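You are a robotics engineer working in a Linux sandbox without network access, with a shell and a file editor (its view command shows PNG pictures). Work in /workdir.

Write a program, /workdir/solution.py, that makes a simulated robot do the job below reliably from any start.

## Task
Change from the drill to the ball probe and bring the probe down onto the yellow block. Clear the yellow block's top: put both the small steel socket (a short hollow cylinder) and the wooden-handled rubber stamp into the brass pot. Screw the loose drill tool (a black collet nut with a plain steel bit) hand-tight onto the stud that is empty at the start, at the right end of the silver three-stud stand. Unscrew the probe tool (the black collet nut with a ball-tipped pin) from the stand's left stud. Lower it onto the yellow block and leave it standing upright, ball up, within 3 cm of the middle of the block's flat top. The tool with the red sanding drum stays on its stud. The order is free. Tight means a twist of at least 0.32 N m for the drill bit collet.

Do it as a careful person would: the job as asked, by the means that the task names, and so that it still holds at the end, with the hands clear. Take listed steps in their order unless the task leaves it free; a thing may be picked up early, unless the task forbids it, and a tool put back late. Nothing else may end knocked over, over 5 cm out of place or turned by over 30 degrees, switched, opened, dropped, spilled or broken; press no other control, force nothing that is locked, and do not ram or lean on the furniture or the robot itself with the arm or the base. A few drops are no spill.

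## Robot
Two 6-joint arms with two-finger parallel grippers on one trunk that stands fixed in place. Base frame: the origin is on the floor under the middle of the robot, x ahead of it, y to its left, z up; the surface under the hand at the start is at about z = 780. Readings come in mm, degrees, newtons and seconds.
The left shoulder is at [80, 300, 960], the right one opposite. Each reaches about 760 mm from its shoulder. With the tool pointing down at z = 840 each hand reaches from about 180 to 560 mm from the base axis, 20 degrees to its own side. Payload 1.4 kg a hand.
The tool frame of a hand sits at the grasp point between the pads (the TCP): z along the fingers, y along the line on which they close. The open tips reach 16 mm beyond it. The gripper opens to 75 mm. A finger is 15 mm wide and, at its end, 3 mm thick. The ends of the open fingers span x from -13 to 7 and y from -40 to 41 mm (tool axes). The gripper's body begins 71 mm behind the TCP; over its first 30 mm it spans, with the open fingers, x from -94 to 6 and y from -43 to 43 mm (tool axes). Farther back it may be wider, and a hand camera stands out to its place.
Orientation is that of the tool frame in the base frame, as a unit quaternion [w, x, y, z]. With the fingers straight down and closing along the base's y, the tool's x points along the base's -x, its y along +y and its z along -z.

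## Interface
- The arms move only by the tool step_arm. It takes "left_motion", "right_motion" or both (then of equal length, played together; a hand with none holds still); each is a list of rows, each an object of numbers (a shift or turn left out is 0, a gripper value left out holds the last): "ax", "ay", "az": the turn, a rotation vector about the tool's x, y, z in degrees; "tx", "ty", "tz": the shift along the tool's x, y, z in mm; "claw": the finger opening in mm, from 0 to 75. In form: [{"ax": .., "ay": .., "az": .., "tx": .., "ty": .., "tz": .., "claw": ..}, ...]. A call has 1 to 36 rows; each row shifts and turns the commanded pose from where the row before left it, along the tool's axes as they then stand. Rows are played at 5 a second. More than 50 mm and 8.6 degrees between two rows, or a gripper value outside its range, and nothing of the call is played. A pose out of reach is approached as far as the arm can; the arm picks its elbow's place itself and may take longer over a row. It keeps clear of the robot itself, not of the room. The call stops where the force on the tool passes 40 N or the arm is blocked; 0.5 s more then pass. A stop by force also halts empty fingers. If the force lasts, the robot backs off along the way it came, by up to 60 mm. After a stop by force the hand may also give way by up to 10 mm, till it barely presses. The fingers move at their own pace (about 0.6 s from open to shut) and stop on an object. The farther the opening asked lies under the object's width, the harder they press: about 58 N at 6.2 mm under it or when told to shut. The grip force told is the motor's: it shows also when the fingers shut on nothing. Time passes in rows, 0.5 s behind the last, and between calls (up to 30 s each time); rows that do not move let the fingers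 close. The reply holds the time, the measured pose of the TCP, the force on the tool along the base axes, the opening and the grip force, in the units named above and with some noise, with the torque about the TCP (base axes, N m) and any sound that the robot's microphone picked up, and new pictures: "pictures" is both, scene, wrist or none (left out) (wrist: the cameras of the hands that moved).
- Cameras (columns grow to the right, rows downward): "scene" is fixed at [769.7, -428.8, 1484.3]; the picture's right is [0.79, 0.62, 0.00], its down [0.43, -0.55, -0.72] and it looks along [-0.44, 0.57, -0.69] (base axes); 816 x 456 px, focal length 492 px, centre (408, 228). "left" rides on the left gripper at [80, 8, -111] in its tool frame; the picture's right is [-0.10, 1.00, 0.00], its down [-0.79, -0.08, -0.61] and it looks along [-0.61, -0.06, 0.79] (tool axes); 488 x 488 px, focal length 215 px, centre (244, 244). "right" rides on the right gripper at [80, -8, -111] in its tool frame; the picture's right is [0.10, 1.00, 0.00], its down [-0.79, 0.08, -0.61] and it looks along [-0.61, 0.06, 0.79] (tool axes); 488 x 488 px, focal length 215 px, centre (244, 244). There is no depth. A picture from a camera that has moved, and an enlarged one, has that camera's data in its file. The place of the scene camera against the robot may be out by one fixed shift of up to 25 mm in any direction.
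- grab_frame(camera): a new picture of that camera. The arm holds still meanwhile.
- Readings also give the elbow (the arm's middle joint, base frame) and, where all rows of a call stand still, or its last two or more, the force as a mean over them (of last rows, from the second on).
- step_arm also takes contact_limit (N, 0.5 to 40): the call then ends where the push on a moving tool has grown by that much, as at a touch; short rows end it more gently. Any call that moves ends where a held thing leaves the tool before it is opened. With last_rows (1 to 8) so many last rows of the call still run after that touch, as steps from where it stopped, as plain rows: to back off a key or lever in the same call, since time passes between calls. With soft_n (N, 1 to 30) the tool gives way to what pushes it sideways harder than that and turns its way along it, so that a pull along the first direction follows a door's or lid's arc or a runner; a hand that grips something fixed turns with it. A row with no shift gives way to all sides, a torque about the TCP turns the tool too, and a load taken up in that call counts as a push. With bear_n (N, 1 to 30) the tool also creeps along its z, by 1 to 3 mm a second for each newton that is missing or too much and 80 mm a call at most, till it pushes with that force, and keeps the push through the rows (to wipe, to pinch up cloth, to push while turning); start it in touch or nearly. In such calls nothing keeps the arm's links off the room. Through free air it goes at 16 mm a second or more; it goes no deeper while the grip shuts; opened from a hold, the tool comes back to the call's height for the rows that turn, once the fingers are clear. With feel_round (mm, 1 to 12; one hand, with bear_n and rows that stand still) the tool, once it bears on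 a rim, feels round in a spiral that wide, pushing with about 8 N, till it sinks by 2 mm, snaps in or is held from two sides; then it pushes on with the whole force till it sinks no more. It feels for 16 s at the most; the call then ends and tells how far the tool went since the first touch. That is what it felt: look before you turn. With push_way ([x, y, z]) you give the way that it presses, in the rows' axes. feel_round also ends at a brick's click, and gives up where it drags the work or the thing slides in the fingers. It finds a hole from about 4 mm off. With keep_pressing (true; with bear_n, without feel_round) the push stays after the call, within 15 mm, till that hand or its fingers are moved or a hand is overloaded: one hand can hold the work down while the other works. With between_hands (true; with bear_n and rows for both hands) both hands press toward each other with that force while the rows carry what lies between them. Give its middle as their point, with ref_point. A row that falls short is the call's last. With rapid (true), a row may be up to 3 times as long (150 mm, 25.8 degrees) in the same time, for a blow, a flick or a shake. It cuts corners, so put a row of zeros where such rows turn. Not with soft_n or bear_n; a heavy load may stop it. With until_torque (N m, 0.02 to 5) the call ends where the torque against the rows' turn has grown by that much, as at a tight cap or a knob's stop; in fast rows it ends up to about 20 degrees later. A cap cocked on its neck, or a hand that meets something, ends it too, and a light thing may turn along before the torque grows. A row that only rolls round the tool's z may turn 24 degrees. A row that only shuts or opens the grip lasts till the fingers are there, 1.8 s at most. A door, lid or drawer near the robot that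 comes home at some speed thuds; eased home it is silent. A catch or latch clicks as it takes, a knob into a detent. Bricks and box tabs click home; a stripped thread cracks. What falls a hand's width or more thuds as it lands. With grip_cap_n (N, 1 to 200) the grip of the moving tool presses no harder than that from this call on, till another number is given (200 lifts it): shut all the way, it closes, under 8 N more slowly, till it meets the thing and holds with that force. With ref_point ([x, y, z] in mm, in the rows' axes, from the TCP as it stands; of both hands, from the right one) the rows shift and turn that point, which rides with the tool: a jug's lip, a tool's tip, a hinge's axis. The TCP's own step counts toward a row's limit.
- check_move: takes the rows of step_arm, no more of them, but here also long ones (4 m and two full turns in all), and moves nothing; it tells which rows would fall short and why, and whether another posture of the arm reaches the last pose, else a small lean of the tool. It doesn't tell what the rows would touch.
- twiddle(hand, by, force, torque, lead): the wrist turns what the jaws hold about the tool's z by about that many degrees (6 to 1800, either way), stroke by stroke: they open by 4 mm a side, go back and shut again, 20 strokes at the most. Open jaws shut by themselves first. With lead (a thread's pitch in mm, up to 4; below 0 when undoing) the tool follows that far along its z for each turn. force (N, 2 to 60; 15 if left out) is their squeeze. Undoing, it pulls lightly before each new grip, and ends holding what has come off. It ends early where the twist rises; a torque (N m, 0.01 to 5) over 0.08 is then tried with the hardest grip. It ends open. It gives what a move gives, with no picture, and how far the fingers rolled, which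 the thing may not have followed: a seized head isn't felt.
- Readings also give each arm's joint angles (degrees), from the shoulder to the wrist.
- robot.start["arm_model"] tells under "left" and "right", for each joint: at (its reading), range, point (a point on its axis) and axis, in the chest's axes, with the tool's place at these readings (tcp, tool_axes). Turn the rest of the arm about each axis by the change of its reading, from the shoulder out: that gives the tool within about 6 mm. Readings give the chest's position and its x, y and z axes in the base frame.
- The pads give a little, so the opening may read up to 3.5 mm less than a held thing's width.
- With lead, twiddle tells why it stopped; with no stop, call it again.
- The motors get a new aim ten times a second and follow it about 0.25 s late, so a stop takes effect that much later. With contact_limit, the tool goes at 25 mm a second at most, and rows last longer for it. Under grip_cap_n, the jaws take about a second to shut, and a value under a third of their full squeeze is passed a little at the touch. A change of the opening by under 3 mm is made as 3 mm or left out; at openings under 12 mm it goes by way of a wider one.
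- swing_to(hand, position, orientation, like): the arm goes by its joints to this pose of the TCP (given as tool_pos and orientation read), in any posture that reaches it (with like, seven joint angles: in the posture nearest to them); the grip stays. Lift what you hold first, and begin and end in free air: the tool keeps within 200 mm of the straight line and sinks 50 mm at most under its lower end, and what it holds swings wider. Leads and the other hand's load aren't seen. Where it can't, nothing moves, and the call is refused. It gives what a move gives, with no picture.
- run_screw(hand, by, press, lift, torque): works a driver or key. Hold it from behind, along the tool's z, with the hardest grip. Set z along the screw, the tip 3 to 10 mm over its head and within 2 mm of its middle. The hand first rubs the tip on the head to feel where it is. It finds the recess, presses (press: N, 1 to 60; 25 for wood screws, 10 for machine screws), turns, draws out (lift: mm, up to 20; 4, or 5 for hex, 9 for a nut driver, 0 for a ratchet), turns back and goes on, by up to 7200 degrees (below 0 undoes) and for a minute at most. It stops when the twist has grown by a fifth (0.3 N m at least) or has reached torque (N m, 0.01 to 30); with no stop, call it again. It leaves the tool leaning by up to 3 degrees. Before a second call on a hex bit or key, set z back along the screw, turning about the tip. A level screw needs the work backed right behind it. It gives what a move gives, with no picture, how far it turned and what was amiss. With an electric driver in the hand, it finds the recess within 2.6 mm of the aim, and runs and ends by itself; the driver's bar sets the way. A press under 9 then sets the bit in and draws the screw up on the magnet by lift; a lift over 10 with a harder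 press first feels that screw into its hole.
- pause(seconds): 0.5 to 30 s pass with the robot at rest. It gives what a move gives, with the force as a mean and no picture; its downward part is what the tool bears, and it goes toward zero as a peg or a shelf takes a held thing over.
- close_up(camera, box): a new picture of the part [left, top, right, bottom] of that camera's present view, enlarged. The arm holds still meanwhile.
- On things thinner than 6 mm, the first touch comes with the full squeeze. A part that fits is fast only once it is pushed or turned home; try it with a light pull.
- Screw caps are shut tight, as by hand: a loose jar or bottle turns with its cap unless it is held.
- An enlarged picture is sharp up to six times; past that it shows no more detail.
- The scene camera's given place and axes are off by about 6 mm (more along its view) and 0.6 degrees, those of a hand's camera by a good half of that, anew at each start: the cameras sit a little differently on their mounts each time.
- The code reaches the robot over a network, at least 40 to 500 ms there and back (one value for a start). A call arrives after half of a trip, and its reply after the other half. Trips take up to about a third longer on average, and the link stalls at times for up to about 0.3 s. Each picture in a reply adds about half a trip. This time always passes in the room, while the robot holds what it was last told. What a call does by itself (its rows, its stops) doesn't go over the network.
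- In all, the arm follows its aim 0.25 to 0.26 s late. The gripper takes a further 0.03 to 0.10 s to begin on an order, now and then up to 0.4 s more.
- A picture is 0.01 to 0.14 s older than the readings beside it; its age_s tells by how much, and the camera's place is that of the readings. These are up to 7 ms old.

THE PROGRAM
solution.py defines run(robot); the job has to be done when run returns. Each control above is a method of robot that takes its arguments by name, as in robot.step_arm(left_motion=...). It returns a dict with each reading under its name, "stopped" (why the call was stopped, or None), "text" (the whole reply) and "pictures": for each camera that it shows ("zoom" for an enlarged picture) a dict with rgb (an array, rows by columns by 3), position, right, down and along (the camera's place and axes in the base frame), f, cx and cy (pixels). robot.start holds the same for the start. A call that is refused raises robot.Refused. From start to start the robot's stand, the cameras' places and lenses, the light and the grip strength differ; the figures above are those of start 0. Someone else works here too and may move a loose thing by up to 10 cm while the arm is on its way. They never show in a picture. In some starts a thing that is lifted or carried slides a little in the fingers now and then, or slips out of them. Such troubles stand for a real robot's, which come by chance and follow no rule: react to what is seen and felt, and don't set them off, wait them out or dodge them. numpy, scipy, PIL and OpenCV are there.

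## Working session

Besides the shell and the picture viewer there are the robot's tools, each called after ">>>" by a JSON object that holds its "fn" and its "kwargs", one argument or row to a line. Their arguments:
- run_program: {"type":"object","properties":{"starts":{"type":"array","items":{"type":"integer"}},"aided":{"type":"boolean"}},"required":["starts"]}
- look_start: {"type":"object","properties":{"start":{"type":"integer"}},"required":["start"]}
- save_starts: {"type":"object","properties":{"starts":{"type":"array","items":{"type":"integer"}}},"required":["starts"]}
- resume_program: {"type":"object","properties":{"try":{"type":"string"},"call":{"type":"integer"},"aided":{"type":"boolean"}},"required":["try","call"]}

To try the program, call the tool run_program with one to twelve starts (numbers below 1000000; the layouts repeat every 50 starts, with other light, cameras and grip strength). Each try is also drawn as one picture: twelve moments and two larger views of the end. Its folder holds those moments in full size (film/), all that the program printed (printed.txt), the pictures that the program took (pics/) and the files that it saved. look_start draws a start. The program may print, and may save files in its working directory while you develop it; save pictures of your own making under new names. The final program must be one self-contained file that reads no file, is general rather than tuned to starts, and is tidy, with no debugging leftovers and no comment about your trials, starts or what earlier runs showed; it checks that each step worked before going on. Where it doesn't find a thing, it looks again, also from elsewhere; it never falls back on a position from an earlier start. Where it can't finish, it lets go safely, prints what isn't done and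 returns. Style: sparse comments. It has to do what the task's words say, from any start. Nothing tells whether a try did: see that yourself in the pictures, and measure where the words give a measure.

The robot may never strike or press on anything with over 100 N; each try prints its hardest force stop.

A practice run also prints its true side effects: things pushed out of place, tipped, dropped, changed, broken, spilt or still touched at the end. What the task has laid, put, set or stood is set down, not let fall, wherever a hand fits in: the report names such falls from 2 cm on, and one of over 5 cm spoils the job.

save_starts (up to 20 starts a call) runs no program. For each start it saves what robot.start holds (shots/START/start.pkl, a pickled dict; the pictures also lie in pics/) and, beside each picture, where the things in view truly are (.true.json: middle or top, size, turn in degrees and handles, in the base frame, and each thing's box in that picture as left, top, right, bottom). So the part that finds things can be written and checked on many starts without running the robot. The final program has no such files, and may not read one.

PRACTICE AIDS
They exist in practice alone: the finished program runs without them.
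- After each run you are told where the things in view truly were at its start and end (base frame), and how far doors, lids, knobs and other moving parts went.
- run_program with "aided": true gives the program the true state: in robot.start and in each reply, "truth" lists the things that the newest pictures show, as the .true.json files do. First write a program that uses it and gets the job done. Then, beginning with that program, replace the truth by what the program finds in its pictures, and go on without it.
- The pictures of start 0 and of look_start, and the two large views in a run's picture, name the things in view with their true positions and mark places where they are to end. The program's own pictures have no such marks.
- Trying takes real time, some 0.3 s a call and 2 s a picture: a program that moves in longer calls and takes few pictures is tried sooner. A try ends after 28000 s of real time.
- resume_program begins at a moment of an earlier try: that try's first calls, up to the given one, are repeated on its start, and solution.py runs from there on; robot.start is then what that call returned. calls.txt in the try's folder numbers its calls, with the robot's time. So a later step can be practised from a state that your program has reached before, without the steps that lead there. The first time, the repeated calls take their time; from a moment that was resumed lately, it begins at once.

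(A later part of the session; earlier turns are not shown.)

```bash
cd /workdir; cat src/a_geom.py src/b_vision.py
```

```text
"""Clears the yellow block into the brass pot, mounts the drill tool and stands the probe tool on the block.

Lengths are in mm and angles in degrees. Things are found by fitting their outlines to the pictures;
the stand serves as the target on which both arms are calibrated.
"""
import itertools
from contextlib import suppress
from typing import NamedTuple

import cv2
import numpy as np
from scipy.optimize import least_squares, minimize
from scipy.spatial import ConvexHull, cKDTree
from scipy.spatial.transform import Rotation

TABLE = 780.0
STRAIGHT_ELBOW = 14.0
X, Y, Z = np.eye(3)


class Trouble(Exception):
    pass


class Moved(Trouble):
    pass


# ---------------------------------------------------------------- geometry

def norm(v):
    return np.linalg.norm(v, axis=-1)


def unit(v):
    return v / np.maximum(norm(v), 1e-9)[..., None]


def turn(vector):
    return Rotation.from_rotvec(np.array(vector, float), degrees=True).as_matrix()


def turn_of(R):
    return Rotation.from_matrix(R).as_rotvec(degrees=True)


def angle(a, b):
    return np.degrees(np.arctan2(norm(np.cross(a, b)), a @ b))


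def swing(a, b):
    return turn(unit(np.cross(a, b)) * angle(a, b))


def wrap(degrees, period=360):
    return (degrees + period / 2) % period - period / 2


def bearing(v):
    return np.degrees(np.arctan2(v[1], v[0]))


def square(axes):
    u, _, vt = np.linalg.svd(np.array(axes, float).T)
    return u @ vt


def aimed(heading, tilt):
    """Hand orientation: fingers down, then tilted forward along the heading."""
    return turn(Z * heading) @ turn(-Y * tilt) @ np.diag([-1.0, 1, -1])


def grid(centre, reach, step):
    k = np.arange(-(reach // step), reach // step + 1) * step
    cells = np.array(list(itertools.product(k, k)), float)
    return cells[norm(cells) <= reach] + np.asarray(centre)[:2]


class Pose:
    def __init__(self, p=(0, 0, 0), R=np.eye(3)):
        self.p, self.R = np.array(p, float), R

    def __matmul__(self, other):
        if isinstance(other, Pose):
            return Pose(self.p + self.R @ other.p, self.R @ other.R)
        return np.asarray(other, float) @ self.R.T + self.p

    def __add__(self, shift):
        return Pose(self.p + shift, self.R)

    @property
    def inv(self):
        return Pose(-self.p @ self.R, self.R.T)

    @property
    def axis(self):
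        return self.R[:, 2]

    def moved(self, twist):
        return Pose(self.p + twist[:3], turn(twist[3:]) @ self.R)

    def twist_to(self, other):
        return np.r_[other.p - self.p, turn_of(other.R @ self.R.T)]

    def turned_about(self, point, vector):
        R = turn(vector)
        return Pose(point + R @ (self.p - point), R @ self.R)


def along(a, b, step):
    n = max(1, round(norm(b - a) / step))
    return a + np.outer((np.arange(n) + 0.5) / n, b - a), np.tile(unit(b - a), (n, 1))


def joined(pieces):
    return [np.concatenate(column) for column in zip(*pieces)]


class Lathe:
    """Solid of revolution from (radius, height) pairs; rings are further circles that show as edges."""

    def __init__(self, profile, rings=()):
        self.profile, self.rings = np.array(profile, float), rings
        self.radius, self.top = self.profile.max(0)
        self.bottom = self.profile[0, 1]

    @staticmethod
    def circle(r, z, step):
        a = np.linspace(0, 2 * np.pi, max(10, int(6.3 * r / step)), endpoint=False)
        return np.c_[r * np.cos(a), r * np.sin(a), 0 * a + z], np.c_[-np.sin(a), np.cos(a), 0 * a]

    def edges(self, eye, step):
        pieces = [self.circle(r, z, step) for r, z in self.rings if eye[2] - z > 0.25 * norm(eye)]
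        away, azimuth = max(norm(eye[:2]), 1e-6), np.arctan2(eye[1], eye[0])
        rim = np.vstack([(0, self.bottom), self.profile, (0, self.top)])
        for before, (r, z), after in zip(rim, rim[1:], rim[2:]):
            (r0, z0), (r1, z1) = (r, z) - before, after - (r, z)
            if r > 0.5:
                P, T = self.circle(r, z, step)
                out, up = P[:, :2] @ eye[:2] / r - r, eye[2] - z
                seen = (z0 * out > r0 * up) ^ (z1 * out > r1 * up)
                pieces.append((P[seen], T[seen]))
            if z1 > 0 and abs(cos := (r + r1 * (eye[2] - z) / z1) / away) < 1:
                for a in azimuth + np.arccos(cos) * np.array([1, -1]):
                    radial = np.array([np.cos(a), np.sin(a), 0])
                    pieces.append(along(r * radial + z * Z, (r + r1) * radial + (z + z1) * Z, step))
        return joined(pieces)

    def hides(self, P, eye):
        way = unit(eye - P)
        middle = (self.top + self.bottom) / 2 * Z - P
        size = np.hypot(self.radius, (self.top - self.bottom) / 2)
        near = norm(np.cross(middle, way)) < size
        start = np.maximum((middle * way).sum(1) - size, 0.6)[near]
        ray = P[near, None] + way[near, None] * (start[:, None] + 2 * size * np.linspace(0, 1, 40) ** 1.5)[..., None]
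        heights = self.profile[:, 1] + 1e-6 * np.arange(len(self.profile))
        hidden = np.zeros(len(P), bool)
        hidden[near] = (norm(ray[..., :2]) < np.interp(ray[..., 2], heights, self.profile[:, 0], 0, 0) - 0.02).any(1)
        return hidden

    def distance(self, P):
        rz = np.c_[norm(P[:, :2]), P[:, 2]]
        rim = np.vstack([(0, self.bottom), self.profile, (0, self.top)])
        side, offset = np.diff(rim, axis=0), rz[:, None] - rim[:-1]
        t = np.clip((offset * side).sum(2) / np.maximum((side ** 2).sum(1), 1e-9), 0, 1)
        gap = norm(offset - t[..., None] * side).min(1)
        return np.where(rz[:, 0] < np.interp(rz[:, 1], *self.profile.T[::-1], 0, 0), -gap, gap)

    def skin(self, step):
        rim = np.vstack([(0, self.bottom), self.profile])
        rings = np.vstack([self.profile] + [along(a, b, step)[0] for a, b in zip(rim, rim[1:])])
        return np.vstack([self.circle(r, z, step)[0] for r, z in rings])


class Cup(Lathe):
    """Open vessel; distances are to its wall."""

    def distance(self, P):
        wall = np.interp(P[:, 2], *self.profile.T[::-1]) - 1
        return np.hypot(norm(P[:, :2]) - wall, np.maximum(P[:, 2] - self.top, 0)) - 1

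    def hides(self, P, eye):
        inside = (norm(P[:, :2]) < np.interp(P[:, 2], *self.profile.T[::-1]) - 1) & (P[:, 2] < self.top - 1)
        crossing = P + (eye - P) * ((self.top - P[:, 2]) / (eye[2] - P[:, 2]))[:, None]
        return np.where(inside, norm(crossing[:, :2]) > self.radius - 3, super().hides(P, eye))


class Hull:
    """Convex solid."""

    def __init__(self, corners):
        self.corners = np.array(corners, float)
        hull = ConvexHull(self.corners)
        self.planes, self.faces = hull.equations, hull.simplices
        self.seams = [(*np.delete(hull.simplices[i], k), i, j)
                      for i, others in enumerate(hull.neighbors) for k, j in enumerate(others) if j > i]

    def edges(self, eye, step):
        facing = self.planes @ np.r_[eye, 1] > 0
        ends = [self.corners[[a, b]] for a, b, i, j in self.seams if facing[i] != facing[j]]
        return joined(along(a, b, step) for a, b in ends if norm(b - a) > 4)

    def hides(self, P, eye):
        height = P @ self.planes[:, :3].T + self.planes[:, 3] + 0.05
        rate = (eye - P) @ self.planes[:, :3].T
        t = -height / np.where(abs(rate) < 1e-9, 1e-9, rate)
        return np.where(rate < 0, t, 0).max(1).clip(0) < np.where(rate >= 0, t, 1).min(1).clip(max=1)

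    def distance(self, P):
        return (P @ self.planes[:, :3].T + self.planes[:, 3]).max(1)

    def skin(self, step):
        points = []
        for a, b, c in self.corners[self.faces]:
            n = int(max(norm(b - a), norm(c - a), norm(c - b)) / step) + 1
            points += [a + (i * (b - a) + j * (c - a)) / n for i in range(n + 1) for j in range(n + 1 - i)]
        points = np.vstack([self.corners, points])
        return points[np.unique((points / step).round(), axis=0, return_index=True)[1]]


def box(low, high, chamfer=0.0):
    middle, half = np.add(high, low) / 2, np.subtract(high, low) / 2
    return Hull([middle + sign * (half - chamfer * (1 - keep))
                 for sign in np.array(list(itertools.product((-1, 1), repeat=3))) for keep in np.eye(3)])


class Hold(NamedTuple):
    """A grip: its height over the thing's footprint, its width, the hand headings that suit if not all do,
    the point of the pads that it uses, and the room that the hand should keep."""
    height: float = 0.0
    width: float = 0.0
    ways: tuple = ()
    pad: tuple = (-1, 0, 10)
    margin: float = 10.0


class Stance(NamedTuple):
    """A way to rest: points that show the thing's colour, its holds, the turns that look different, and its own frame."""
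    spots: np.ndarray = np.zeros((0, 3))
    holds: tuple = (Hold(),)
    yaws: tuple = (0,)
    body: Pose = Pose()


class Thing:
    """Rigid set of shapes. Its pose is that of its footprint; lean is the angle from which it rights itself."""

    def __init__(self, name, parts, colours=(), upright=Stance(), lean=10, pose=None):
        self.name, self.pose, self.lost = name, pose, False
        self.colours, self.stances, self.lean = colours, [upright], lean
        self.parts = [part if isinstance(part, tuple) else (part, np.zeros(3)) for part in parts]
        self.points = np.vstack([shape.skin(7) + at for shape, at in self.parts])
        self.rest(upright)

    def may_lie(self, dip, at, *widths):
        """Adds a stance on the side, tip toward x and dipping that much, with holds across and along the axis at that height."""
        R = turn((90 + dip) * Y)
        body = Pose((-at * R[0, 2], 0, -(self.points @ R[2]).min()), R)
        height = (body @ (at * Z))[2]
        spots = np.array([(x, y, 1.4 * height) for x in (-6, -2, 2, 6) for y in (-2, 2)])
        holds = [Hold(max(height, 10.5), width, (way, way + 180), self.hold.pad) for width, way in zip(widths, (0, 90))]
        self.stances.append(Stance(spots, holds, range(0, 360, 15), body))

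    def rest(self, stance):
        self.stance, self.skin, self.hold = stance, stance.body @ self.points, stance.holds[0]
        self.centre = (self.skin.min(0) + self.skin.max(0)) / 2
        self.size = norm(self.skin - self.centre).max()

    @property
    def standing(self):
        return self.stance is self.stances[0]

    @property
    def width(self):
        return self.hold.width

    @property
    def headroom(self):
        """How far the hand has to rise from its grasp to be clear above the thing."""
        return self.skin[:, 2].max() - self.hold.height + 30

    def hides(self, P, eye, pose=None):
        back = ((pose or self.pose) @ self.stance.body).inv
        return np.any([shape.hides(back @ P - at, back @ eye - at) for shape, at in self.parts], axis=0)

    def distance(self, P):
        local = (self.pose @ self.stance.body).inv @ P[norm(P - self.pose @ self.centre) < self.size + 40]
        return min(shape.distance(local - at).min() for shape, at in self.parts) if len(local) else 40.0

    def outline(self, pose, eye, step):
        body = pose @ self.stance.body
        P, T = joined((P + at, T) for shape, at in self.parts for P, T in [shape.edges(body.inv @ eye - at, step)])
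        seen = ~self.hides(body @ P, eye, pose)
        return body @ P[seen], T[seen] @ body.R.T


# ---------------------------------------------------------------- shapes of the parts and of the hand

NUT = [(18.1, 0), (20.8, 2), (20.8, 15.8), (16.9, 22)]
DRILL = Lathe(NUT + [(3, 22), (3, 72), (0, 74)])
PROBE = Lathe(NUT + [(13, 22), (13, 42), (11, 44), (2, 44), (2, 66), (4.8, 70), (3.5, 72.5), (0, 74.5)])
DRUM = Lathe(NUT + [(3, 22), (3, 45), (11, 45), (11, 73), (10, 74)])
STUD = Lathe([(14.75, 16), (14.75, 42)])
PLATE = box((-35, -135, 0), (35, 135, 16), 1.9)
STUD_PITCH, NUT_SEAT = 85.0, 36.0
THREAD, PITCH = 5.5, 1.5
POT = Cup([(36.1, 0), (41.8, 80)], rings=[(41.8, 80), (40, 80)])
POT_FLOOR, STAMP_SEAT = 5.0, 20.0
SOCKET = Lathe([(8.7, 0), (9.2, 0.6), (9.2, 27.3), (8.6, 28)], rings=[(8.6, 28), (6.9, 28)])
STAMP = [box((-13.5, -29, 0), (13.5, 29, 3.5), 0.3), box((-15.6, -30.8, 3), (15.6, 30.8, 17), 1.5),
         Lathe([(8.7, 17), (7.2, 36.6), (12.4, 49.7), (15.5, 58), (15.8, 66.3), (14.3, 70.8), (8.6, 75), (0.6, 78.7)])]

# Finger in the tool frame, y from its pad: the edges that the hand camera sees, and cuts (z, back x, thickness).
FINGER_EDGE = np.array([(7, 21.8, -48), (6.6, 16.9, -35.2), (5.9, 7.4, -10.3), (5.9, 2.7, 15.5), (5.5, 1.6, 16.9),
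                        (4.5, 0.4, 17.2), (-5, 0.2, 17.2), (-12.5, 0, 7.4), (-25.1, 0.6, -5.2), (-46.1, 2, -29.3)])
FINGER_CUTS = [(17, -5.5, 2.5), (-10, -30, 7.5), (-35, -54, 17), (-50, -90, 23), (-71, -94, 27)]
FINGER = [[Hull([(x, side * y, z) for z, back, thick in cuts for x, y in ((6, 0), (6, thick), (back, 0), (back, thick / 2))])
           for cuts in zip(FINGER_CUTS, FINGER_CUTS[1:])] for side in (1, -1)]
PALM = [box((-94, -43, -101), (7, 43, -61)), box((-76, -32, -190), (-12, 32, -101))]
BOOM = [box((-12, -14, -122), (70, 14, -106)), box((66, -24, -136), (102, 24, -98))]


def hand_parts(opening):
    fingers = [(piece, side * opening / 2 * Y) for side, pieces in zip((1, -1), FINGER) for piece in pieces]
    return fingers + [(piece, np.zeros(3)) for piece in PALM]


# ---------------------------------------------------------------- vision

# Ranges of brightness, hue and saturation.
ANY = (-999, 999)
BRICK, BRASS, WOOD = (ANY, (8, 38), (0.36, 9)), (ANY, (58, 100), (0.4, 9)), (ANY, (35, 66), (0.25, 9))
YELLOW, BLACK, STEEL = (ANY, (45, 110), (0.2, 9)), ((-9, 0.1), ANY, (-1, 0.15)), (ANY, ANY, (-1, 0.27))
DARK = ((-9, -0.8), ANY, ANY)
WAYS = np.arange(8) * np.pi / 8


class View:
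    """A picture with its camera pose (x right, y down, z along) and what blocks its sight."""

    def __init__(self, picture, pose=None, grey=np.zeros(3), blockers=()):
        self.pose = pose or Pose(picture["position"], square([picture[k] for k in ("right", "down", "along")]))
        self.f, self.c = picture["f"], np.array([picture["cx"], picture["cy"]]) - 0.5
        self.log = cv2.GaussianBlur(np.log(picture["rgb"].astype(np.float32) + 20), (0, 0), 0.8)
        self.extent = np.array(self.log.shape[1::-1])
        self.grey, self.blockers = grey, list(blockers)

    def project(self, P):
        local = self.pose.inv @ P
        return self.c + self.f * local[..., :2] / np.maximum(local[..., 2:], 1)

    def rays(self, uv):
        return np.concatenate([(uv - self.c) / self.f, np.ones_like(uv[..., :1])], -1) @ self.pose.R.T

    def cast(self, uv, plane):
        rays = self.rays(uv)
        return self.pose.p + rays * ((plane.p - self.pose.p) @ plane.axis / (rays @ plane.axis))[..., None]

    def scale(self, point):
        return self.f / max((point - self.pose.p) @ self.pose.axis, 40)

    def shows(self, P, others=()):
        uv = self.project(P)
        seen = ((uv > 2) & (uv < self.extent - 3)).all(-1)
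        for thing in [*self.blockers, *others]:
            seen[seen] = ~thing.hides(P[seen], self.pose.p)
        return seen

    def sample(self, uv):
        uv = uv.astype(np.float32)
        return cv2.remap(self.log, uv[..., 0], uv[..., 1], cv2.INTER_LINEAR, borderMode=cv2.BORDER_REPLICATE)

    def normals(self, P, T):
        uv = self.project(P)
        t = unit(self.project(P + 0.1 * T) - uv)
        return uv, np.c_[-t[:, 1], t[:, 0]]

    def tones(self):
        """Brightness against the picture's median, hue (0 red, 90 yellow) and saturation."""
        r, g, b = np.moveaxis(cv2.blur(self.log, (3, 3)) - self.grey, -1, 0)
        return g - np.median(g), np.degrees(np.arctan2(g - b, r - g)), np.hypot(r - g, g - b)

    def mask(self, *colours):
        """Pixels that have any of the colours; all pixels if none is given."""
        tones = self.tones()
        inside = [np.all([(tone > low) & (tone < high) for tone, (low, high) in zip(tones, colour)], axis=0)
                  for colour in colours or [(ANY, ANY, ANY)]]
        return np.any(inside, axis=0)

    def edge_maps(self, pixels):
        """Edge strength in eight directions, spread over that many pixels."""
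        smooth = cv2.GaussianBlur(self.log, (0, 0), max(0.5, pixels / 5))
        gx, gy = (cv2.Sobel(smooth, -1, *d) * max(1, pixels / 5) / 8 for d in ((1, 0), (0, 1)))
        across = [np.minimum(norm(gx * np.cos(a) + gy * np.sin(a)) / 0.08, 1) for a in WAYS]
        spread = np.ones((2 * int(pixels / 2) + 1,) * 2)
        return np.array([cv2.dilate((across[k] - 0.8 * across[k - 4]).astype(np.float32), spread) for k in range(8)])

    def nearest_edges(self, uv, normal, reach):
        """Offset and weight of the best edge along each normal; edges that run askew do not count."""
        steps = np.arange(-reach - 1, reach + 1.01, 0.5)
        line = uv[:, None] + normal[:, None] * steps[:, None]
        sideways = normal[:, None, ::-1] * (1.5, -1.5)
        profiles = [self.sample(line + k * sideways) for k in (-1, 0, 1)]
        profile, skew = sum(profiles) / 3, norm(profiles[0] - profiles[2])[:, 1:-1] / 3
        slope, steps = norm(profile[:, 2:] - profile[:, :-2]), steps[2:-2]
        before, here, after = slope[:, :-2], slope[:, 1:-1], slope[:, 2:]
        peaks = (here >= before) & (here > after) & (skew[:, 1:-1] < 0.55 * here)
        merit = np.minimum(here, 0.2) * peaks * np.exp(-1.5 * (steps / reach) ** 2)
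        best = np.arange(len(uv)), merit.argmax(1)
        a, b, c = before[best], here[best], after[best]
        offset = steps[best[1]] + 0.25 * (a - c) / np.minimum(a - 2 * b + c, -1e-6)
        found = merit[best] > 0.015
        return np.where(found, offset, 0), np.minimum(b / 0.1, 1) * found


def align(outline, pose, view, sd, reaches, slack=0.35):
    """Fits a pose so that outline(pose) lies on edges; gives it, the share that does and its information."""
    prior, stiffness = pose, np.diag(1 / np.square(sd))
    for reach in reaches:
        P, T = outline(pose)
        if len(P) <= 5:
            return pose, 0.0, stiffness
        scale, local = view.scale(P.mean(0)), pose.inv @ P
        uv, normal = view.normals(P, T)
        pixels = np.clip(reach * scale, 2, 30)
        offset, weight = view.nearest_edges(uv, normal, pixels)
        target = uv + normal * offset[:, None]
        for _ in range(3):
            P = pose @ local
            uv = view.project(P)
            miss = ((target - uv) * normal).sum(1)
            rate = np.stack([((view.project(P + 0.01 * e) - uv) * normal).sum(1) / 0.01 for e in np.eye(3)], 1)
            J = np.c_[rate, np.radians(np.cross(P - pose.p, rate))]
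            w = weight / (1 + (miss / (0.4 * pixels)) ** 2) ** 2 / (0.6 * pixels) ** 2
            info = J.T @ (J * w[:, None])
            pose = pose.moved(np.linalg.solve(info + stiffness, stiffness @ pose.twist_to(prior) + J.T @ (w * miss)))
    near = abs(miss) < max(1.0, slack * scale)
    # Edges have to show in every direction, or a groove in the bench would pass for a lying part.
    facing = (normal @ [np.cos(WAYS), np.sin(WAYS)]) ** 4 + 1e-6
    weakest = ((near & (weight > 0.3)) @ facing / facing.sum(0)).min()
    return pose, min((near & (weight > 0.2)).mean(), weakest + 0.25), info


def fit(thing, pose, view, sd, others=(), reaches=(4, 3, 2, 1.2, 0.8)):
    def outline(pose):
        step = max(1.0, 2 / view.scale(pose @ thing.centre), thing.size / 60)
        P, T = thing.outline(pose, view.pose.p, step)
        seen = view.shows(P, others)
        return P[seen], T[seen]

    return align(outline, pose, view, sd, reaches, max(0.35, thing.size / 90))


def best_first(matches):
    return sorted(matches, key=lambda match: -match[0])


def lookup(image, uv, *layer):
    u, v = np.moveaxis(uv.round().astype(int), -1, 0)
    h, w = image.shape[-2:]
    return image[(*layer, v.clip(0, h - 1), u.clip(0, w - 1))] * ((u >= 0) & (u < w) & (v >= 0) & (v < h))


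def edge_scores(view, maps, P, T, shifts):
    """Mean edge strength under the outline for each shift of it."""
    normal = view.normals(P, T)[1]
    way = np.round(np.arctan2(normal[:, 1], normal[:, 0]) * 8 / np.pi).astype(int) % 8
    return lookup(maps, view.project(P + shifts[:, None]), way).mean(1)


def scan(thing, view, places, attitudes, step, count, mask):
    """The best few poses among all attitudes shifted to all places, by edges and colour."""
    places = places[view.shows(places + attitudes[0] @ thing.centre)]
    maps, scored = {}, []
    cells = np.unique((places + 25) // 50, axis=0, return_inverse=True)[1].ravel()
    for cell, attitude in itertools.product(np.unique(cells), attitudes):
        here = places[cells == cell]
        colour = lookup(mask, view.project(attitude @ thing.stance.spots + here[:, None])).mean(1)
        here, colour = here[colour > 0.45], colour[colour > 0.45]
        if len(here):
            middle = attitude + here.mean(0)
            pixels = 2 * int(np.clip(step * view.scale(middle.p) / 2 + 0.5, 1, 8)) + 1
            if pixels not in maps:
                maps[pixels] = view.edge_maps(pixels)
            P, T = thing.outline(middle, view.pose.p, max(2.0, thing.size / 20))
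            score = edge_scores(view, maps[pixels], P, T, here - here.mean(0)) * (0.5 + colour / 2)
            scored += [(score[i], attitude + here[i]) for i in np.argsort(-score)[:12]]
    best = []
    for _, pose in best_first(scored):
        gaps = [other.twist_to(pose) for other in best]
        if all(norm(gap[:3]) > 2 * step or norm(gap[3:]) > 20 for gap in gaps):
            best.append(pose)
        if len(best) == count:
            break
    return best


def detect(thing, view, places, attitudes, step, sd, others=(), colour=(), guesses=(), count=4, shown=0.4):
    """Matches as (share of the outline found, pose, information), the best first."""
    matches, mask = [], view.mask(*colour)
    reaches = [r * max(1, step / 3) for r in (4, 3, 2)] + [2, 1.2, 0.8]
    for guess in [*guesses, *scan(thing, view, places, attitudes, step, count, mask)]:
        pose, share, info = fit(thing, guess, view, sd, others, reaches)
        share *= min(1, view.shows(thing.outline(pose, view.pose.p, thing.size / 15)[0], others).mean() / shown)
        spots = pose @ thing.stance.spots
        if not colour or lookup(mask, view.project(spots[view.shows(spots, others)])).sum() > 0.4 * len(spots):
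            matches.append((share, pose, info))
    return best_first(matches) or [(0.0, None, None)]


def finger_outline(opening):
    lines = [(FINGER_EDGE + opening / 2 * Y) * (1, side, 1) for side in (1, -1)]
    return joined(along(a, b, 1.0) for line in lines for a, b in zip(line, line[1:]))


def find_fingers(view, opening):
    """Shift of the fingers from where a view in the tool frame should show them, and the share of their edges found."""
    P, T = finger_outline(opening)
    depths = np.arange(-16, 17, 2.0)[:, None] * view.pose.axis
    shifts = ((grid((0, 0), 12, 1.0) @ view.pose.R[:, :2].T)[:, None] + depths).reshape(-1, 3)
    scores = edge_scores(view, view.edge_maps(3), P[::3], T[::3], shifts)
    pose, share, _ = align(lambda pose: (pose @ P, T), Pose(shifts[scores.argmax()]), view, [5] * 3 + [0.01] * 3, (1.5, 1, 0.7, 0.7))
    return pose.p, share


def ring_pixels(view, others):
    """Pixels of long dark grey lines on bright yellow."""
    light, _, saturation = view.tones()
    yellow = view.mask(YELLOW)
    if not yellow.any():
        return np.zeros((0, 2))
    level = np.percentile(light[yellow], 75)
    yellow &= light > level - 0.45
    disc = cv2.getStructuringElement(cv2.MORPH_ELLIPSE, (27, 27))
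    dark = cv2.morphologyEx(yellow.astype(np.uint8), cv2.MORPH_CLOSE, disc) > 0
    dark &= (light < level - 0.3) & (saturation < 0.8 * np.median(saturation[yellow]))
    _, labels, stats, _ = cv2.connectedComponentsWithStats(dark.astype(np.uint8))
    uv = np.argwhere(dark & (norm(stats[:, 2:4]) > 60)[labels])[:, ::-1].astype(float)
    return uv[view.shows(view.cast(uv, Pose((TABLE + 55) * Z)), others)]
```

```bash
cd /workdir; cat src/c_arm.py src/d_cell.py
```

```text
# ---------------------------------------------------------------- arm

NO_ERROR = np.zeros(9)
SLACK = np.array([0.14, 0.7, 0.33, 0.18, 0.13, 0.14])


def upright(grip, place, heading):
    """Hand pose that puts a thing held with that grip on a place."""
    back = grip.inv
    return place @ Pose(R=turn(Z * (heading + 90 - bearing(place.R @ back.R @ Y)))) @ back


class Arm:
    """One arm. Poses are true poses: the readings with the calibrated joint and base errors taken out."""

    def __init__(self, cell, side):
        self.cell, self.side = cell, side
        self.sign = 1 if side == "left" else -1
        model, chest = cell.reading["arm_model"][side], cell.reading["chest position"]
        self.real = norm(np.array(model["axis"])) > 0.5
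        self.zero, self.limits, self.axes, points = (np.array(model[k])[self.real] for k in ("at", "range", "axis", "point"))
        self.points, self.axes = points + chest, unit(self.axes)
        self.cross = [np.cross(np.eye(3), axis) for axis in self.axes]
        self.tool = Pose(np.add(model["tcp"], chest), square(model["tool_axes"]))
        self.error, self.lead = NO_ERROR, np.zeros(6)
        self.wide = View(cell.reading["pictures"][side])
        self.mount = self.pose.inv @ self.wide.pose
        self.lens, self.clarity = self.reported.inv @ self.wide.pose.p, 0.55
        palm = np.median(self.wide.log[-50:-10, 220:268], axis=(0, 1))
        self.grey = palm - palm[1] - (0.03, 0, -0.05)
        self.home, self.away = Pose((290, self.sign * 360, 980), aimed(self.sign * 15, 10)), False
        self.held, self.grip, self.source, self.fixes, self.bodies = None, None, None, [], {}

    def reads(self, key):
        return np.array(self.cell.reading[f"{self.side}_{key}"], float)

    @property
    def reported(self):
        return Pose(self.reads("tool_pos"), Rotation.from_quat(np.roll(self.reads("orientation"), -1)).as_matrix())

    @property
    def joints(self):
        q = self.reads("joint angles")[self.real]
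        tool, J = self.forward(q, NO_ERROR)
        return q + J[:3].T @ np.linalg.solve(J[:3] @ J[:3].T + 4 * np.eye(3), self.reads("tool_pos") - tool.p)

    @property
    def opening(self):
        return float(self.reads("grip_width"))

    @property
    def pose(self):
        return self.forward(self.joints)[0]

    @property
    def heading(self):
        return wrap(bearing(self.pose.R @ Y) - 90)

    def forward(self, q, error=None):
        error = self.error if error is None else error
        link, axes, points = Pose(error[6:]), [], []
        for axis, K, point, a in zip(self.axes, self.cross, self.points, np.radians(q + error[:6] - self.zero)):
            axes.append(link.R @ axis)
            points.append(link @ point)
            R = np.eye(3) + np.sin(a) * K + (1 - np.cos(a)) * K @ K
            link = link @ Pose(point - R @ point, R)
        tool = link @ self.tool
        return tool, np.vstack([np.radians(np.cross(axes, tool.p - points)).T, np.transpose(axes)])

    def solve(self, pose, spare=22.0, q=None):
        """Joint angles for a pose with the elbow bent that much beyond straight, or None."""
        low, high = self.limits[:, 0] + 2, self.limits[:, 1] - 2
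        low[2] = STRAIGHT_ELBOW + spare
        weight = np.array([1, 1, 1, 4, 4, 4])
        if q is None:
            q = np.r_[-self.sign * self.heading_to(pose.p), self.zero[1:]]
        for _ in range(16):
            tool, J = self.forward(q)
            miss, J = tool.twist_to(pose) * weight, J * weight[:, None]
            if norm(miss) < 0.03:
                return q
            step = np.linalg.solve(J.T @ J + 0.002 * np.eye(6), J.T @ miss)
            q = np.clip(q + step * min(1, 30 / abs(step).max()), low, high)
        return None

    def heading_to(self, point):
        return bearing(point - self.points[0])

    def body(self, opening):
        key = round(opening / 2)
        if key not in self.bodies:
            self.bodies[key] = np.vstack([shape.skin(9 if shape in PALM + BOOM else 4) + at
                                          for shape, at in hand_parts(2 * key) + [(shape, 0) for shape in BOOM]])
        return self.bodies[key]

    def gap(self, P, ignore=()):
        return min(40, P[:, 2].min() - TABLE, *(thing.distance(P) for thing in self.cell.things() if thing not in ignore))

    def clearance(self, pose, opening):
        load = [self.grip @ self.held.skin] if self.held else []
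        return self.gap(pose @ np.vstack([self.body(opening), *load]))

    def choose(self, candidates, opening, ignore=(), rise=25.0, margin=10.0):
        """The best of (cost, pose, ...) that is in reach, also that much higher, and free; or None.
        The fingers may come as near to things as they like, the rest of the hand keeps the margin."""
        best, P = None, self.body(opening)
        fingers = P[:, 2] > -55
        for cost, pose, *rest in sorted(candidates, key=lambda item: item[0]):
            if best and cost > best[0]:
                break
            if (q := self.solve(pose, 9 + margin)) is not None and self.solve(pose + rise * Z, 9 + margin, q) is not None:
                room = min(self.gap(pose @ P[fingers], ignore) + 2, self.gap(pose @ P[~fingers], ignore) - margin)
                cost += 2 * max(0, 8 - room) + 0.8 * max(0, STRAIGHT_ELBOW + 42 - q[2])
                if room > 0 and (not best or cost < best[0]):
                    best = cost, pose, *rest
        return best

    def play(self, rows, **options):
        reply = self.cell.call("step_arm", **{f"{self.side}_motion": rows}, **options)
        if self.held and self.opening < 10:
            lost, self.held = self.held, None
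            lost.pose, lost.lost = self.pose @ self.grip, True
            raise Trouble(f"the {lost.name} slipped out of the fingers")
        return reply["stopped"]

    def follow(self, path, claw=None, lead=True, **options):
        """Runs through joint angles, leading each joint by the slack of its friction; gives the reason if stopped."""
        rows, q, stopped = [], self.joints, None
        last = self.forward(q + self.lead, NO_ERROR)[0]
        for target in path:
            moves = lead & ((abs(target - q) > 0.1) | ((target - q) * self.lead > 0.9 * SLACK * abs(target - q)))
            self.lead, q = np.where(moves, SLACK * np.sign(target - q), self.lead), np.where(moves, target, q)
            pose = self.forward(target + self.lead, NO_ERROR)[0]
            step, last = last.inv @ pose, pose
            n = int(max(norm(step.p) / 48, norm(turn_of(step.R)) / 8.4)) + 1
            part = turn(turn_of(step.R) / n)
            for k in range(n):
                values = np.r_[step.p / n @ np.linalg.matrix_power(part, k), turn_of(part)]
                rows.append(dict(zip(("tx", "ty", "tz", "ax", "ay", "az"), values.tolist())))
        if claw is not None:
            rows[0]["claw"] = float(np.clip(claw, 0, 75))
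        while rows and not stopped:
            stopped, rows = self.play(rows[:36], **options), rows[36:]
        if not stopped:
            self.lead = np.clip(self.lead + path[-1] - self.joints, -SLACK, SLACK)
        return stopped

    def through(self, poses, **options):
        path = [self.joints]
        for pose in poses:
            path.append(self.solve(pose, 3, path[-1]))
            if path[-1] is None:
                raise Trouble(f"the {self.side} arm does not reach {pose.p.round()}")
        return self.follow(path[1:], **options)

    def line(self, goal, step=15.0, **options):
        start = self.pose
        twist = start.twist_to(goal)
        n = int(max(norm(twist[:3]) / step, norm(twist[3:]) / 6)) + 1
        return self.through([start.moved(twist * (k + 1) / n) for k in range(n)], **options)

    def settle(self, goal, within=1.0, tries=5):
        """Small moves till the hand is that near, twice that in height."""
        for _ in range(tries):
            if norm(self.pose.twist_to(goal) * (1, 1, 0.5, 1, 1, 0.5)) < within or self.line(goal):
                break

    def sink(self, goal):
        """Goes down to a pose without sideways corrections at the end, which would upset the height."""
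        self.line(goal + 4 * Z, 5)
        if norm((self.pose.p - goal.p)[:2]) > 2.5:
            self.line(goal + 3 * Z)
        for k in range(4):
            if (left := self.pose.p[2] - goal.p[2]) > 1:
                self.line(self.pose + -min(left, 5) * Z, lead=not k)

    def feel(self, way, most, first=4.0):
        """Moves up or down by that way, or till it is held back by most mm; gives the way made and that lag."""
        start, sign, asked, made = self.pose.p[2], np.sign(way), 0.0, 0.0
        while made < abs(way) and asked - made < most + 8 * (-sign * self.reads("contact_force")[2] < 3.5):
            step = 4.0 if asked else first
            if self.line(self.pose + sign * step * Z, 5, lead=not asked):
                raise Trouble(f"the {self.side} hand was stopped")
            asked, made = asked + step, sign * (self.pose.p[2] - start)
        return made, asked - made

    def ease(self, lag):
        """Takes a push away without lifting the hand."""
        if lag > 4:
            self.line(self.pose + (lag - 3) * Z, lead=False)

    def upright(self, place, heading):
        return upright(self.grip, place, heading)

    def claw(self, opening, **options):
        self.play([{"claw": float(np.clip(opening, 0, 75))}, {}], **options)

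    def above(self, pose, rise):
        """The pose that much higher, drawn in as far as the reach asks."""
        inward = unit((self.points[0] - pose.p) * (1, 1, 0))
        for back in range(0, 200, 8):
            if self.solve(higher := pose + Z * max(0, rise) + inward * back, 18) is not None:
                return higher
        return pose

    def route(self, goal, opening):
        """The lowest path to the goal that keeps clear of everything, slower where things are near."""
        start, end = self.pose, self.solve(goal, 12)
        if end is None:
            return None
        room = [self.clearance(pose, opening) for pose in (start, goal)]
        best = (-4.0, None)
        for height in [0, *np.arange(min(start.p[2], goal.p[2]) + 25, 1060, 25)]:
            high = [self.solve(self.above(pose, height - pose.p[2]), 3) for pose in (start, goal) if height]
            stops = [self.joints, *high, end]
            if any(q is None for q in stops):
                continue
            path, worst = [], 0.0
            for a, b in zip(stops, stops[1:]):
                t, pose, gap = 0.0, self.forward(a)[0], 10.0
                while t < 1 and worst > best[0] and abs(b - a).max() > 0.3:
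                    speed = self.forward(a + t * (b - a))[1] @ (b - a)
                    t = min(1, t + 1 / max(norm(speed[:3]) / np.clip(gap, 10, 32), norm(speed[3:]) / 6))
                    path.append(a + t * (b - a))
                    pose = self.forward(path[-1])[0]
                    gap = self.clearance(pose, opening)
                    need = min(22, *(r + 0.3 * norm(pose.p - at.p) for r, at in zip(room, (start, goal))))
                    worst = min(worst, gap - need)
                path += path[-1:] * (b is not end)
            if worst > best[0]:
                best = worst, path or [end]
            if worst > -1:
                break
        return best[1]

    def travel(self, goal, claw=None):
        if goal is not self.home:
            self.away = True
            self.cell.other(self).park()
        for _ in range(4):
            if path := self.route(goal, max(self.opening, claw or 0)):
                if self.follow(path, claw):
                    raise Trouble(f"the {self.side} arm was stopped on its way")
                if norm(self.pose.p - goal.p) < 20:
                    return
            elif self.pose.p[2] < TABLE + 200:
                self.line(self.above(self.pose, 35), 10)
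        raise Trouble(f"the {self.side} arm has no free way to {goal.p.round()}")

    def park(self):
        if self.away:
            self.travel(self.home)
        self.away = False

    def look(self, point=None, reach=50.0):
        """A picture from the hand, enlarged to show that much around the point."""
        self.wide.pose = self.pose @ self.mount
        picture = self.cell.picture(self.side, self.wide, point, reach)
        if norm(self.reported @ self.lens - picture["position"]) > 1:
            self.cell.call("pause", seconds=0.7)
            picture = self.cell.picture(self.side, self.wide, point, reach)
            self.lens = self.reported.inv @ picture["position"]
        pose = self.pose
        blockers = [Thing("hand", hand_parts(self.opening), pose=pose)]
        if self.held:
            self.held.pose = pose @ self.grip
            blockers.append(self.held)
        return View(picture, pose @ self.mount, self.grey, blockers)

    def look_in_hand(self, point, reach):
        view = self.look(self.pose @ point, reach)
        view.pose, view.blockers[0].pose = self.mount, Pose()
        del view.blockers[1:]
        return view

    def calibrate_mount(self):
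        """Corrects the camera's place by where it shows the fingers, till they have shown clearly."""
        if self.clarity < 0.85:
            shift, share = find_fingers(self.look_in_hand(np.array([-5, 0, -8]), 85), self.opening)
            if share > self.clarity:
                self.mount, self.clarity = self.mount + -shift, share

    def viewpoint(self, point, distance, zenith, aside=0.0):
        """A free pose from which the point shows above the fingers, as near to that zenith angle as can be."""
        ahead = min(17, zenith)
        for more, farther in itertools.product(range(0, 64, 4), (0, 40, 90)):
            R = aimed(self.heading_to(point) + aside, zenith + more - ahead)
            pose = Pose(point - R @ (self.mount.p + (distance + farther) * (turn(-ahead * Y) @ Z)), R)
            if self.solve(pose) is not None and self.clearance(pose, 75) > 25:
                return pose
        raise Trouble(f"the {self.side} hand has no view of {np.round(point)}")


# ---------------------------------------------------------------- the work place

SEEN = 0.5
NUT_HOLD = Hold(13, 41.5)
FINGERTIPS = Hold(22.5, 17.8, pad=(-1, 0, 14), margin=3)


class Match(NamedTuple):
    """The share of a thing's outline that a picture shows, and how the thing rests."""
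    share: float
    pose: Pose
    stance: Stance


def ring_spots(*circles):
    return np.vstack([Lathe.circle(r, z, 99)[0] for r, z in circles])


class Cell:
    """The robot and what is known of the things in front of it."""

    def __init__(self, robot):
        self.robot, self.reading = robot, dict(robot.start)
        self.scene, self.scene_shift = View(self.reading["pictures"]["scene"]), np.zeros(3)
        self.arms = self.left, self.right = Arm(self, "left"), Arm(self, "right")
        studs = [(STUD, k * STUD_PITCH * Y) for k in (-1, 0, 1)]
        self.stand = Thing("stand", [PLATE, *studs, (DRUM, NUT_SEAT * Z)], [BRICK], Stance(ring_spots((4, NUT_SEAT + 60))))
        self.stud = Thing("stud", [(STUD, -NUT_SEAT * Z)], [STEEL], Stance(ring_spots((8, -14))))
        self.probe = Thing("probe tool", [PROBE], [BLACK, DARK], Stance(ring_spots((17, 6)), (NUT_HOLD, Hold(33, 26))), lean=25)
        self.drill = Thing("drill tool", [DRILL], [BLACK, DARK], Stance(ring_spots((13, 10)), (NUT_HOLD,)), lean=25)
        self.pot = Thing("brass pot", [POT], [BRASS], Stance(ring_spots((25, 20), (25, 60))))
        self.socket = Thing("socket", [SOCKET], [STEEL], Stance(ring_spots((4, 28)), (Hold(17, 17.8),)))
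        wood = np.vstack([ring_spots((8, 62)), [(0, y, 10) for y in range(-24, 25, 6)]])
        self.stamp = Thing("stamp", STAMP, [WOOD], Stance(wood, (Hold(62, 31.5, pad=(-4, 0, 5)),), range(0, 180, 12)))
        self.probe.may_lie(12, 9, NUT_HOLD.width)
        self.drill.may_lie(8, 9, NUT_HOLD.width)
        self.socket.may_lie(0, 14, 17.8, 28)
        self.stamp.may_lie(0, 62, 31.5)
        self.block, self.top, self.rim = None, None, None
        self.threaded, self.mounted, self.unscrewed, self.surveys = False, False, False, 0

    def call(self, control, **arguments):
        reply = getattr(self.robot, control)(**arguments)
        self.reading.update(reply)
        return reply

    def other(self, arm):
        return self.left if arm is self.right else self.right

    def holder(self, thing):
        return next((arm for arm in self.arms if arm.held is thing), None)

    def park(self):
        for arm in self.arms:
            arm.park()

    def things(self):
        known = self.stand, self.probe, self.drill, self.pot, self.socket, self.stamp, self.block
        return [thing for thing in known if thing and thing.pose and not thing.lost and not self.holder(thing)]

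    def others(self, thing):
        return [other for other in self.things() if other not in (thing, self.block)]

    def picture(self, camera, wide, point, reach):
        if point is not None:
            half = wide.extent / 2 * np.clip(2 * reach * wide.scale(point) / wide.extent[1], 1 / 6, 1)
            middle = np.clip(wide.project(point), half, wide.extent - half)
            corners = np.r_[middle - half, middle + half].round().astype(int).tolist()
            if half[1] < 0.46 * wide.extent[1]:
                return self.call("close_up", camera=camera, box=corners)["pictures"]["zoom"]
        return self.call("grab_frame", camera=camera)["pictures"][camera]

    def look(self, point, reach):
        """A picture from the scene camera."""
        view = View(self.picture("scene", self.scene, point - self.scene_shift, reach))
        view.pose = view.pose + self.scene_shift
        return view

    def seat(self, k):
        return self.stand.pose @ Pose((0, k * STUD_PITCH, NUT_SEAT))

    def find_stand(self, view):
        """The stand's pose in a view, with the probe tool still on it, and the information of that fit; or None."""
        if self.stand.pose:
            cells, yaws = grid(self.stand.pose.p, 60, 5), bearing(self.stand.pose.R[:, 0]) + np.arange(-9, 10, 3)
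        else:
            cells, yaws = grid(view.cast(view.c - (0, 100), Pose(TABLE * Z)), 350, 5), range(-32, 33, 4)
        full = Thing("stand", [*self.stand.parts, (PROBE, STUD_PITCH * Y + NUT_SEAT * Z)], upright=self.stand.stance)
        places = np.array([(*xy, TABLE + dz) for xy in cells for dz in (-14, 0, 14)])
        attitudes = [Pose(R=turn(Z * yaw)) for yaw in yaws]
        share, pose, info = detect(full, view, places, attitudes, 7, [30] * 3 + [6] * 3, colour=self.stand.colours)[0]
        return (pose, info) if share > SEEN else None

    def sight_stand(self, arm, goal, point=None):
        """Takes a picture and, if it shows the stand, recalibrates on it."""
        arm.travel(goal)
        arm.calibrate_mount()
        view = arm.look(point, 190)
        if not (found := self.find_stand(view)):
            return False
        pose, info = found
        spread = np.linalg.inv(info / 10 + 1e-6 * np.eye(6)) + np.diag([1.5] * 3 + [0.25] * 3) ** 2
        arm.fixes.append((arm.joints, view.pose.inv @ pose, np.linalg.cholesky(np.linalg.inv(spread)).T))
        self.calibrate(self.stand.pose or pose)
        return True

    def calibrate(self, guess):
        """Solves for the stand's place and both arms' errors so that all sightings agree."""
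        def stand(x):
            return Pose((*x[:2], TABLE), turn(Z * x[2]))

        def misses(x):
            rows = []
            for arm, error in zip(self.arms, x[3:].reshape(2, 9)):
                rows.append(error / (0.6, 0.8, 1, 2, 2, 3.5, 4, 4, 5))
                rows += [weight @ stand(x).twist_to(arm.forward(q, error)[0] @ arm.mount @ seen)
                         for q, seen, weight in arm.fixes]
            return np.concatenate(rows)

        x = least_squares(misses, np.r_[guess.p[:2], bearing(guess.R[:, 0]), self.left.error, self.right.error]).x
        self.left.error, self.right.error = x[3:].reshape(2, 9)
        self.stand.pose = stand(x)
        self.probe.pose = self.seat(1)

    def survey(self):
        """Calibrates each arm on the stand and gives views of the bench behind it."""
        views, aside = [], (0, -14, 14)[self.surveys % 3]
        self.surveys += 1
        for arm in self.arms:
            arm.calibrate_mount()
            if arm.pose.p[2] < TABLE + 150:
                arm.line(arm.above(arm.pose + -40 * X, 60), 30)
            points = [np.array([x, y, TABLE]) for x, y in ((500, 0), (450, 150), (450, -150), (620, 0))]
            if self.stand.pose:
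                points.insert(0, self.stand.pose.p + 30 * Z)
            if not any(self.sight_stand(arm, arm.viewpoint(point, 360, 32, aside)) for point in points):
                raise Trouble("the stand was not found")
            point = self.stand.pose.p + 30 * Z
            self.sight_stand(arm, arm.viewpoint(point, 270, 42, aside - 10 * arm.sign), point)
            point = self.stand.pose @ (130, 0, 20)
            self.sight_stand(arm, arm.viewpoint(point, 350, 48 - abs(aside) / 2, aside))
            views.append((arm, arm.joints, arm.look(point + 40 * X, 230)))
            arm.park()
        if found := self.find_stand(self.look(self.stand.pose.p, 250)):
            self.scene_shift = self.scene_shift + self.stand.pose.p - found[0].p
        for arm, q, view in views:
            view.blockers[0].pose = arm.forward(q)[0]
            view.pose = view.blockers[0].pose @ arm.mount
        return [view for *_, view in views]

    def find_block(self, views):
        """Finds the block's top as the plane on which its black ring agrees between the two views."""
        rings = [ring_pixels(view, self.things()) for view in views]
        if min(map(len, rings)) < 300:
            return False
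        middle = np.mean([view.cast(ring, Pose((TABLE + 55) * Z)).mean(0) for view, ring in zip(views, rings)], axis=0)
        trees = [cKDTree(ring) for ring in rings]

        def plane(x):
            return Pose((*middle[:2], x[0]), turn((*x[1:], 0)))

        def gaps(x):
            return np.concatenate([trees[1 - k].query(views[1 - k].project(views[k].cast(rings[k][::5], plane(x))))[0] for k in (0, 1)])

        guesses = itertools.product(TABLE + np.arange(20, 110, 4.0), (-4, 0, 4), (0,))
        best = minimize(lambda x: np.log1p(gaps(x) ** 2 / 4).mean(), min(guesses, key=lambda x: gaps(x).clip(max=8).mean()), method="Powell")
        top, agree = plane(best.x), gaps(best.x) < 2
        if agree.mean() < 0.6:
            return False
        ring = top.inv @ np.vstack([view.cast(ring[::5], top) for view, ring in zip(views, rings)])[agree]
        outline = cv2.convexHull(ring[:, :2].astype(np.float32))
        moments = cv2.moments(outline)
        centre = np.array([moments["m10"], moments["m01"], 0]) / moments["m00"]
        self.top, self.rim = top @ Pose(centre), outline[:, 0] - centre[:2].astype(np.float32)
        edge = cv2.approxPolyDP(self.rim, 2, True)[:, 0]
        corners = [self.top @ np.c_[edge + unit(edge) * wider, np.full(len(edge), z)] for wider, z in ((16, 0), (32, -15), (38, -70))]
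        self.block = Thing("yellow block", [Hull(np.vstack(corners))], pose=Pose())
        return True

    def inside_ring(self, point):
        return cv2.pointPolygonTest(self.rim, (self.top.inv @ point)[:2].tolist(), True)

    def in_pot(self, pose):
        return bool(self.pot.pose) and norm((pose.p - self.pot.pose.p)[:2]) < POT.radius - 5

    def on_stand(self, pose):
        return any(norm(pose.p - self.seat(k).p) < 12 for k in (-1, 1))

    def is_free(self, thing, place, gap=2):
        return all(other.distance(place @ thing.skin) > gap for other in self.others(thing))

    def play_of(self, thing, pose):
        """How far a thing may be turned from a pose, about x, y and z."""
        askew = not thing.standing or thing is self.stamp and self.in_pot(pose)
        tilt = 0.01 if self.on_stand(pose) else 6 if askew else 1
        return tilt, tilt, 15 if len(thing.stance.yaws) > 1 else 0.01

    def grounds(self, thing, near, reach, step):
        """The surfaces on which a thing may rest, each with its places around a point."""
        def places(plane):
            return plane @ np.pad(grid(plane.inv @ near, reach, step), ((0, 0), (0, 1)))

        def over_block(P):
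            return np.array([self.inside_ring(p) for p in P])

        table = Pose(TABLE * Z)
        yield table, (P := places(table))[over_block(P) < -35]
        if thing is not self.pot:
            yield self.top, (P := places(self.top))[over_block(P) > -15]
        if thing in (self.drill, self.probe) and thing.standing:
            seat = self.seat(1 if thing is self.probe else -1) + THREAD * Z
            yield seat, (P := places(seat))[norm(P - seat.p) < 8]
        if thing is self.stamp and self.pot.pose:
            seat = self.pot.pose + STAMP_SEAT * Z
            yield seat, (P := places(seat))[norm(P - seat.p) < 18]

    def spot(self, thing, view, near, reach, stances):
        """Where a view may show the thing, the best match first."""
        matches, before = [], thing.stance
        for stance in stances:
            thing.rest(stance)
            step = float(np.clip(reach / 25, 1.5, thing.size / 7))
            for plane, places in self.grounds(thing, near, reach, step):
                others = self.others(thing) + [self.block] * (plane is not self.top)
                attitudes = [Pose(R=plane.R @ turn(Z * yaw)) for yaw in stance.yaws]
                sd = [15, 15, 1, *self.play_of(thing, plane)]
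                if len(places):
                    found = detect(thing, view, places, attitudes, step, sd, others, thing.colours, count=6, shown=0.7)
                    matches += [Match(share, pose, stance) for share, pose, _ in found
                                if share > 0.3 and (self.in_pot(pose) or self.on_stand(pose) or self.is_free(thing, pose, -4))]
        thing.rest(before)
        return best_first(matches)

    def refind(self, thing, view, pose, reach, depth=2.5):
        """The share of the thing's outline that a view shows within reach of a pose, and its pose there."""
        step = max(1.5, reach / 12)
        places = np.array([(*xy, dz) for xy in grid((0, 0), reach, step) for dz in (-1.6 * depth, 0, 1.6 * depth)])
        sd = [8, 8, depth, *self.play_of(thing, pose)]
        attitudes = [pose @ Pose(R=turn(Z * yaw)) for yaw in (range(-36, 37, 12) if sd[5] > 1 else [0])]
        others = [other for other in self.others(thing) if other is not self.stand or not self.on_stand(pose)]
        return detect(thing, view, places, attitudes, step, sd, others, guesses=[pose], count=5)[0][:2]
```

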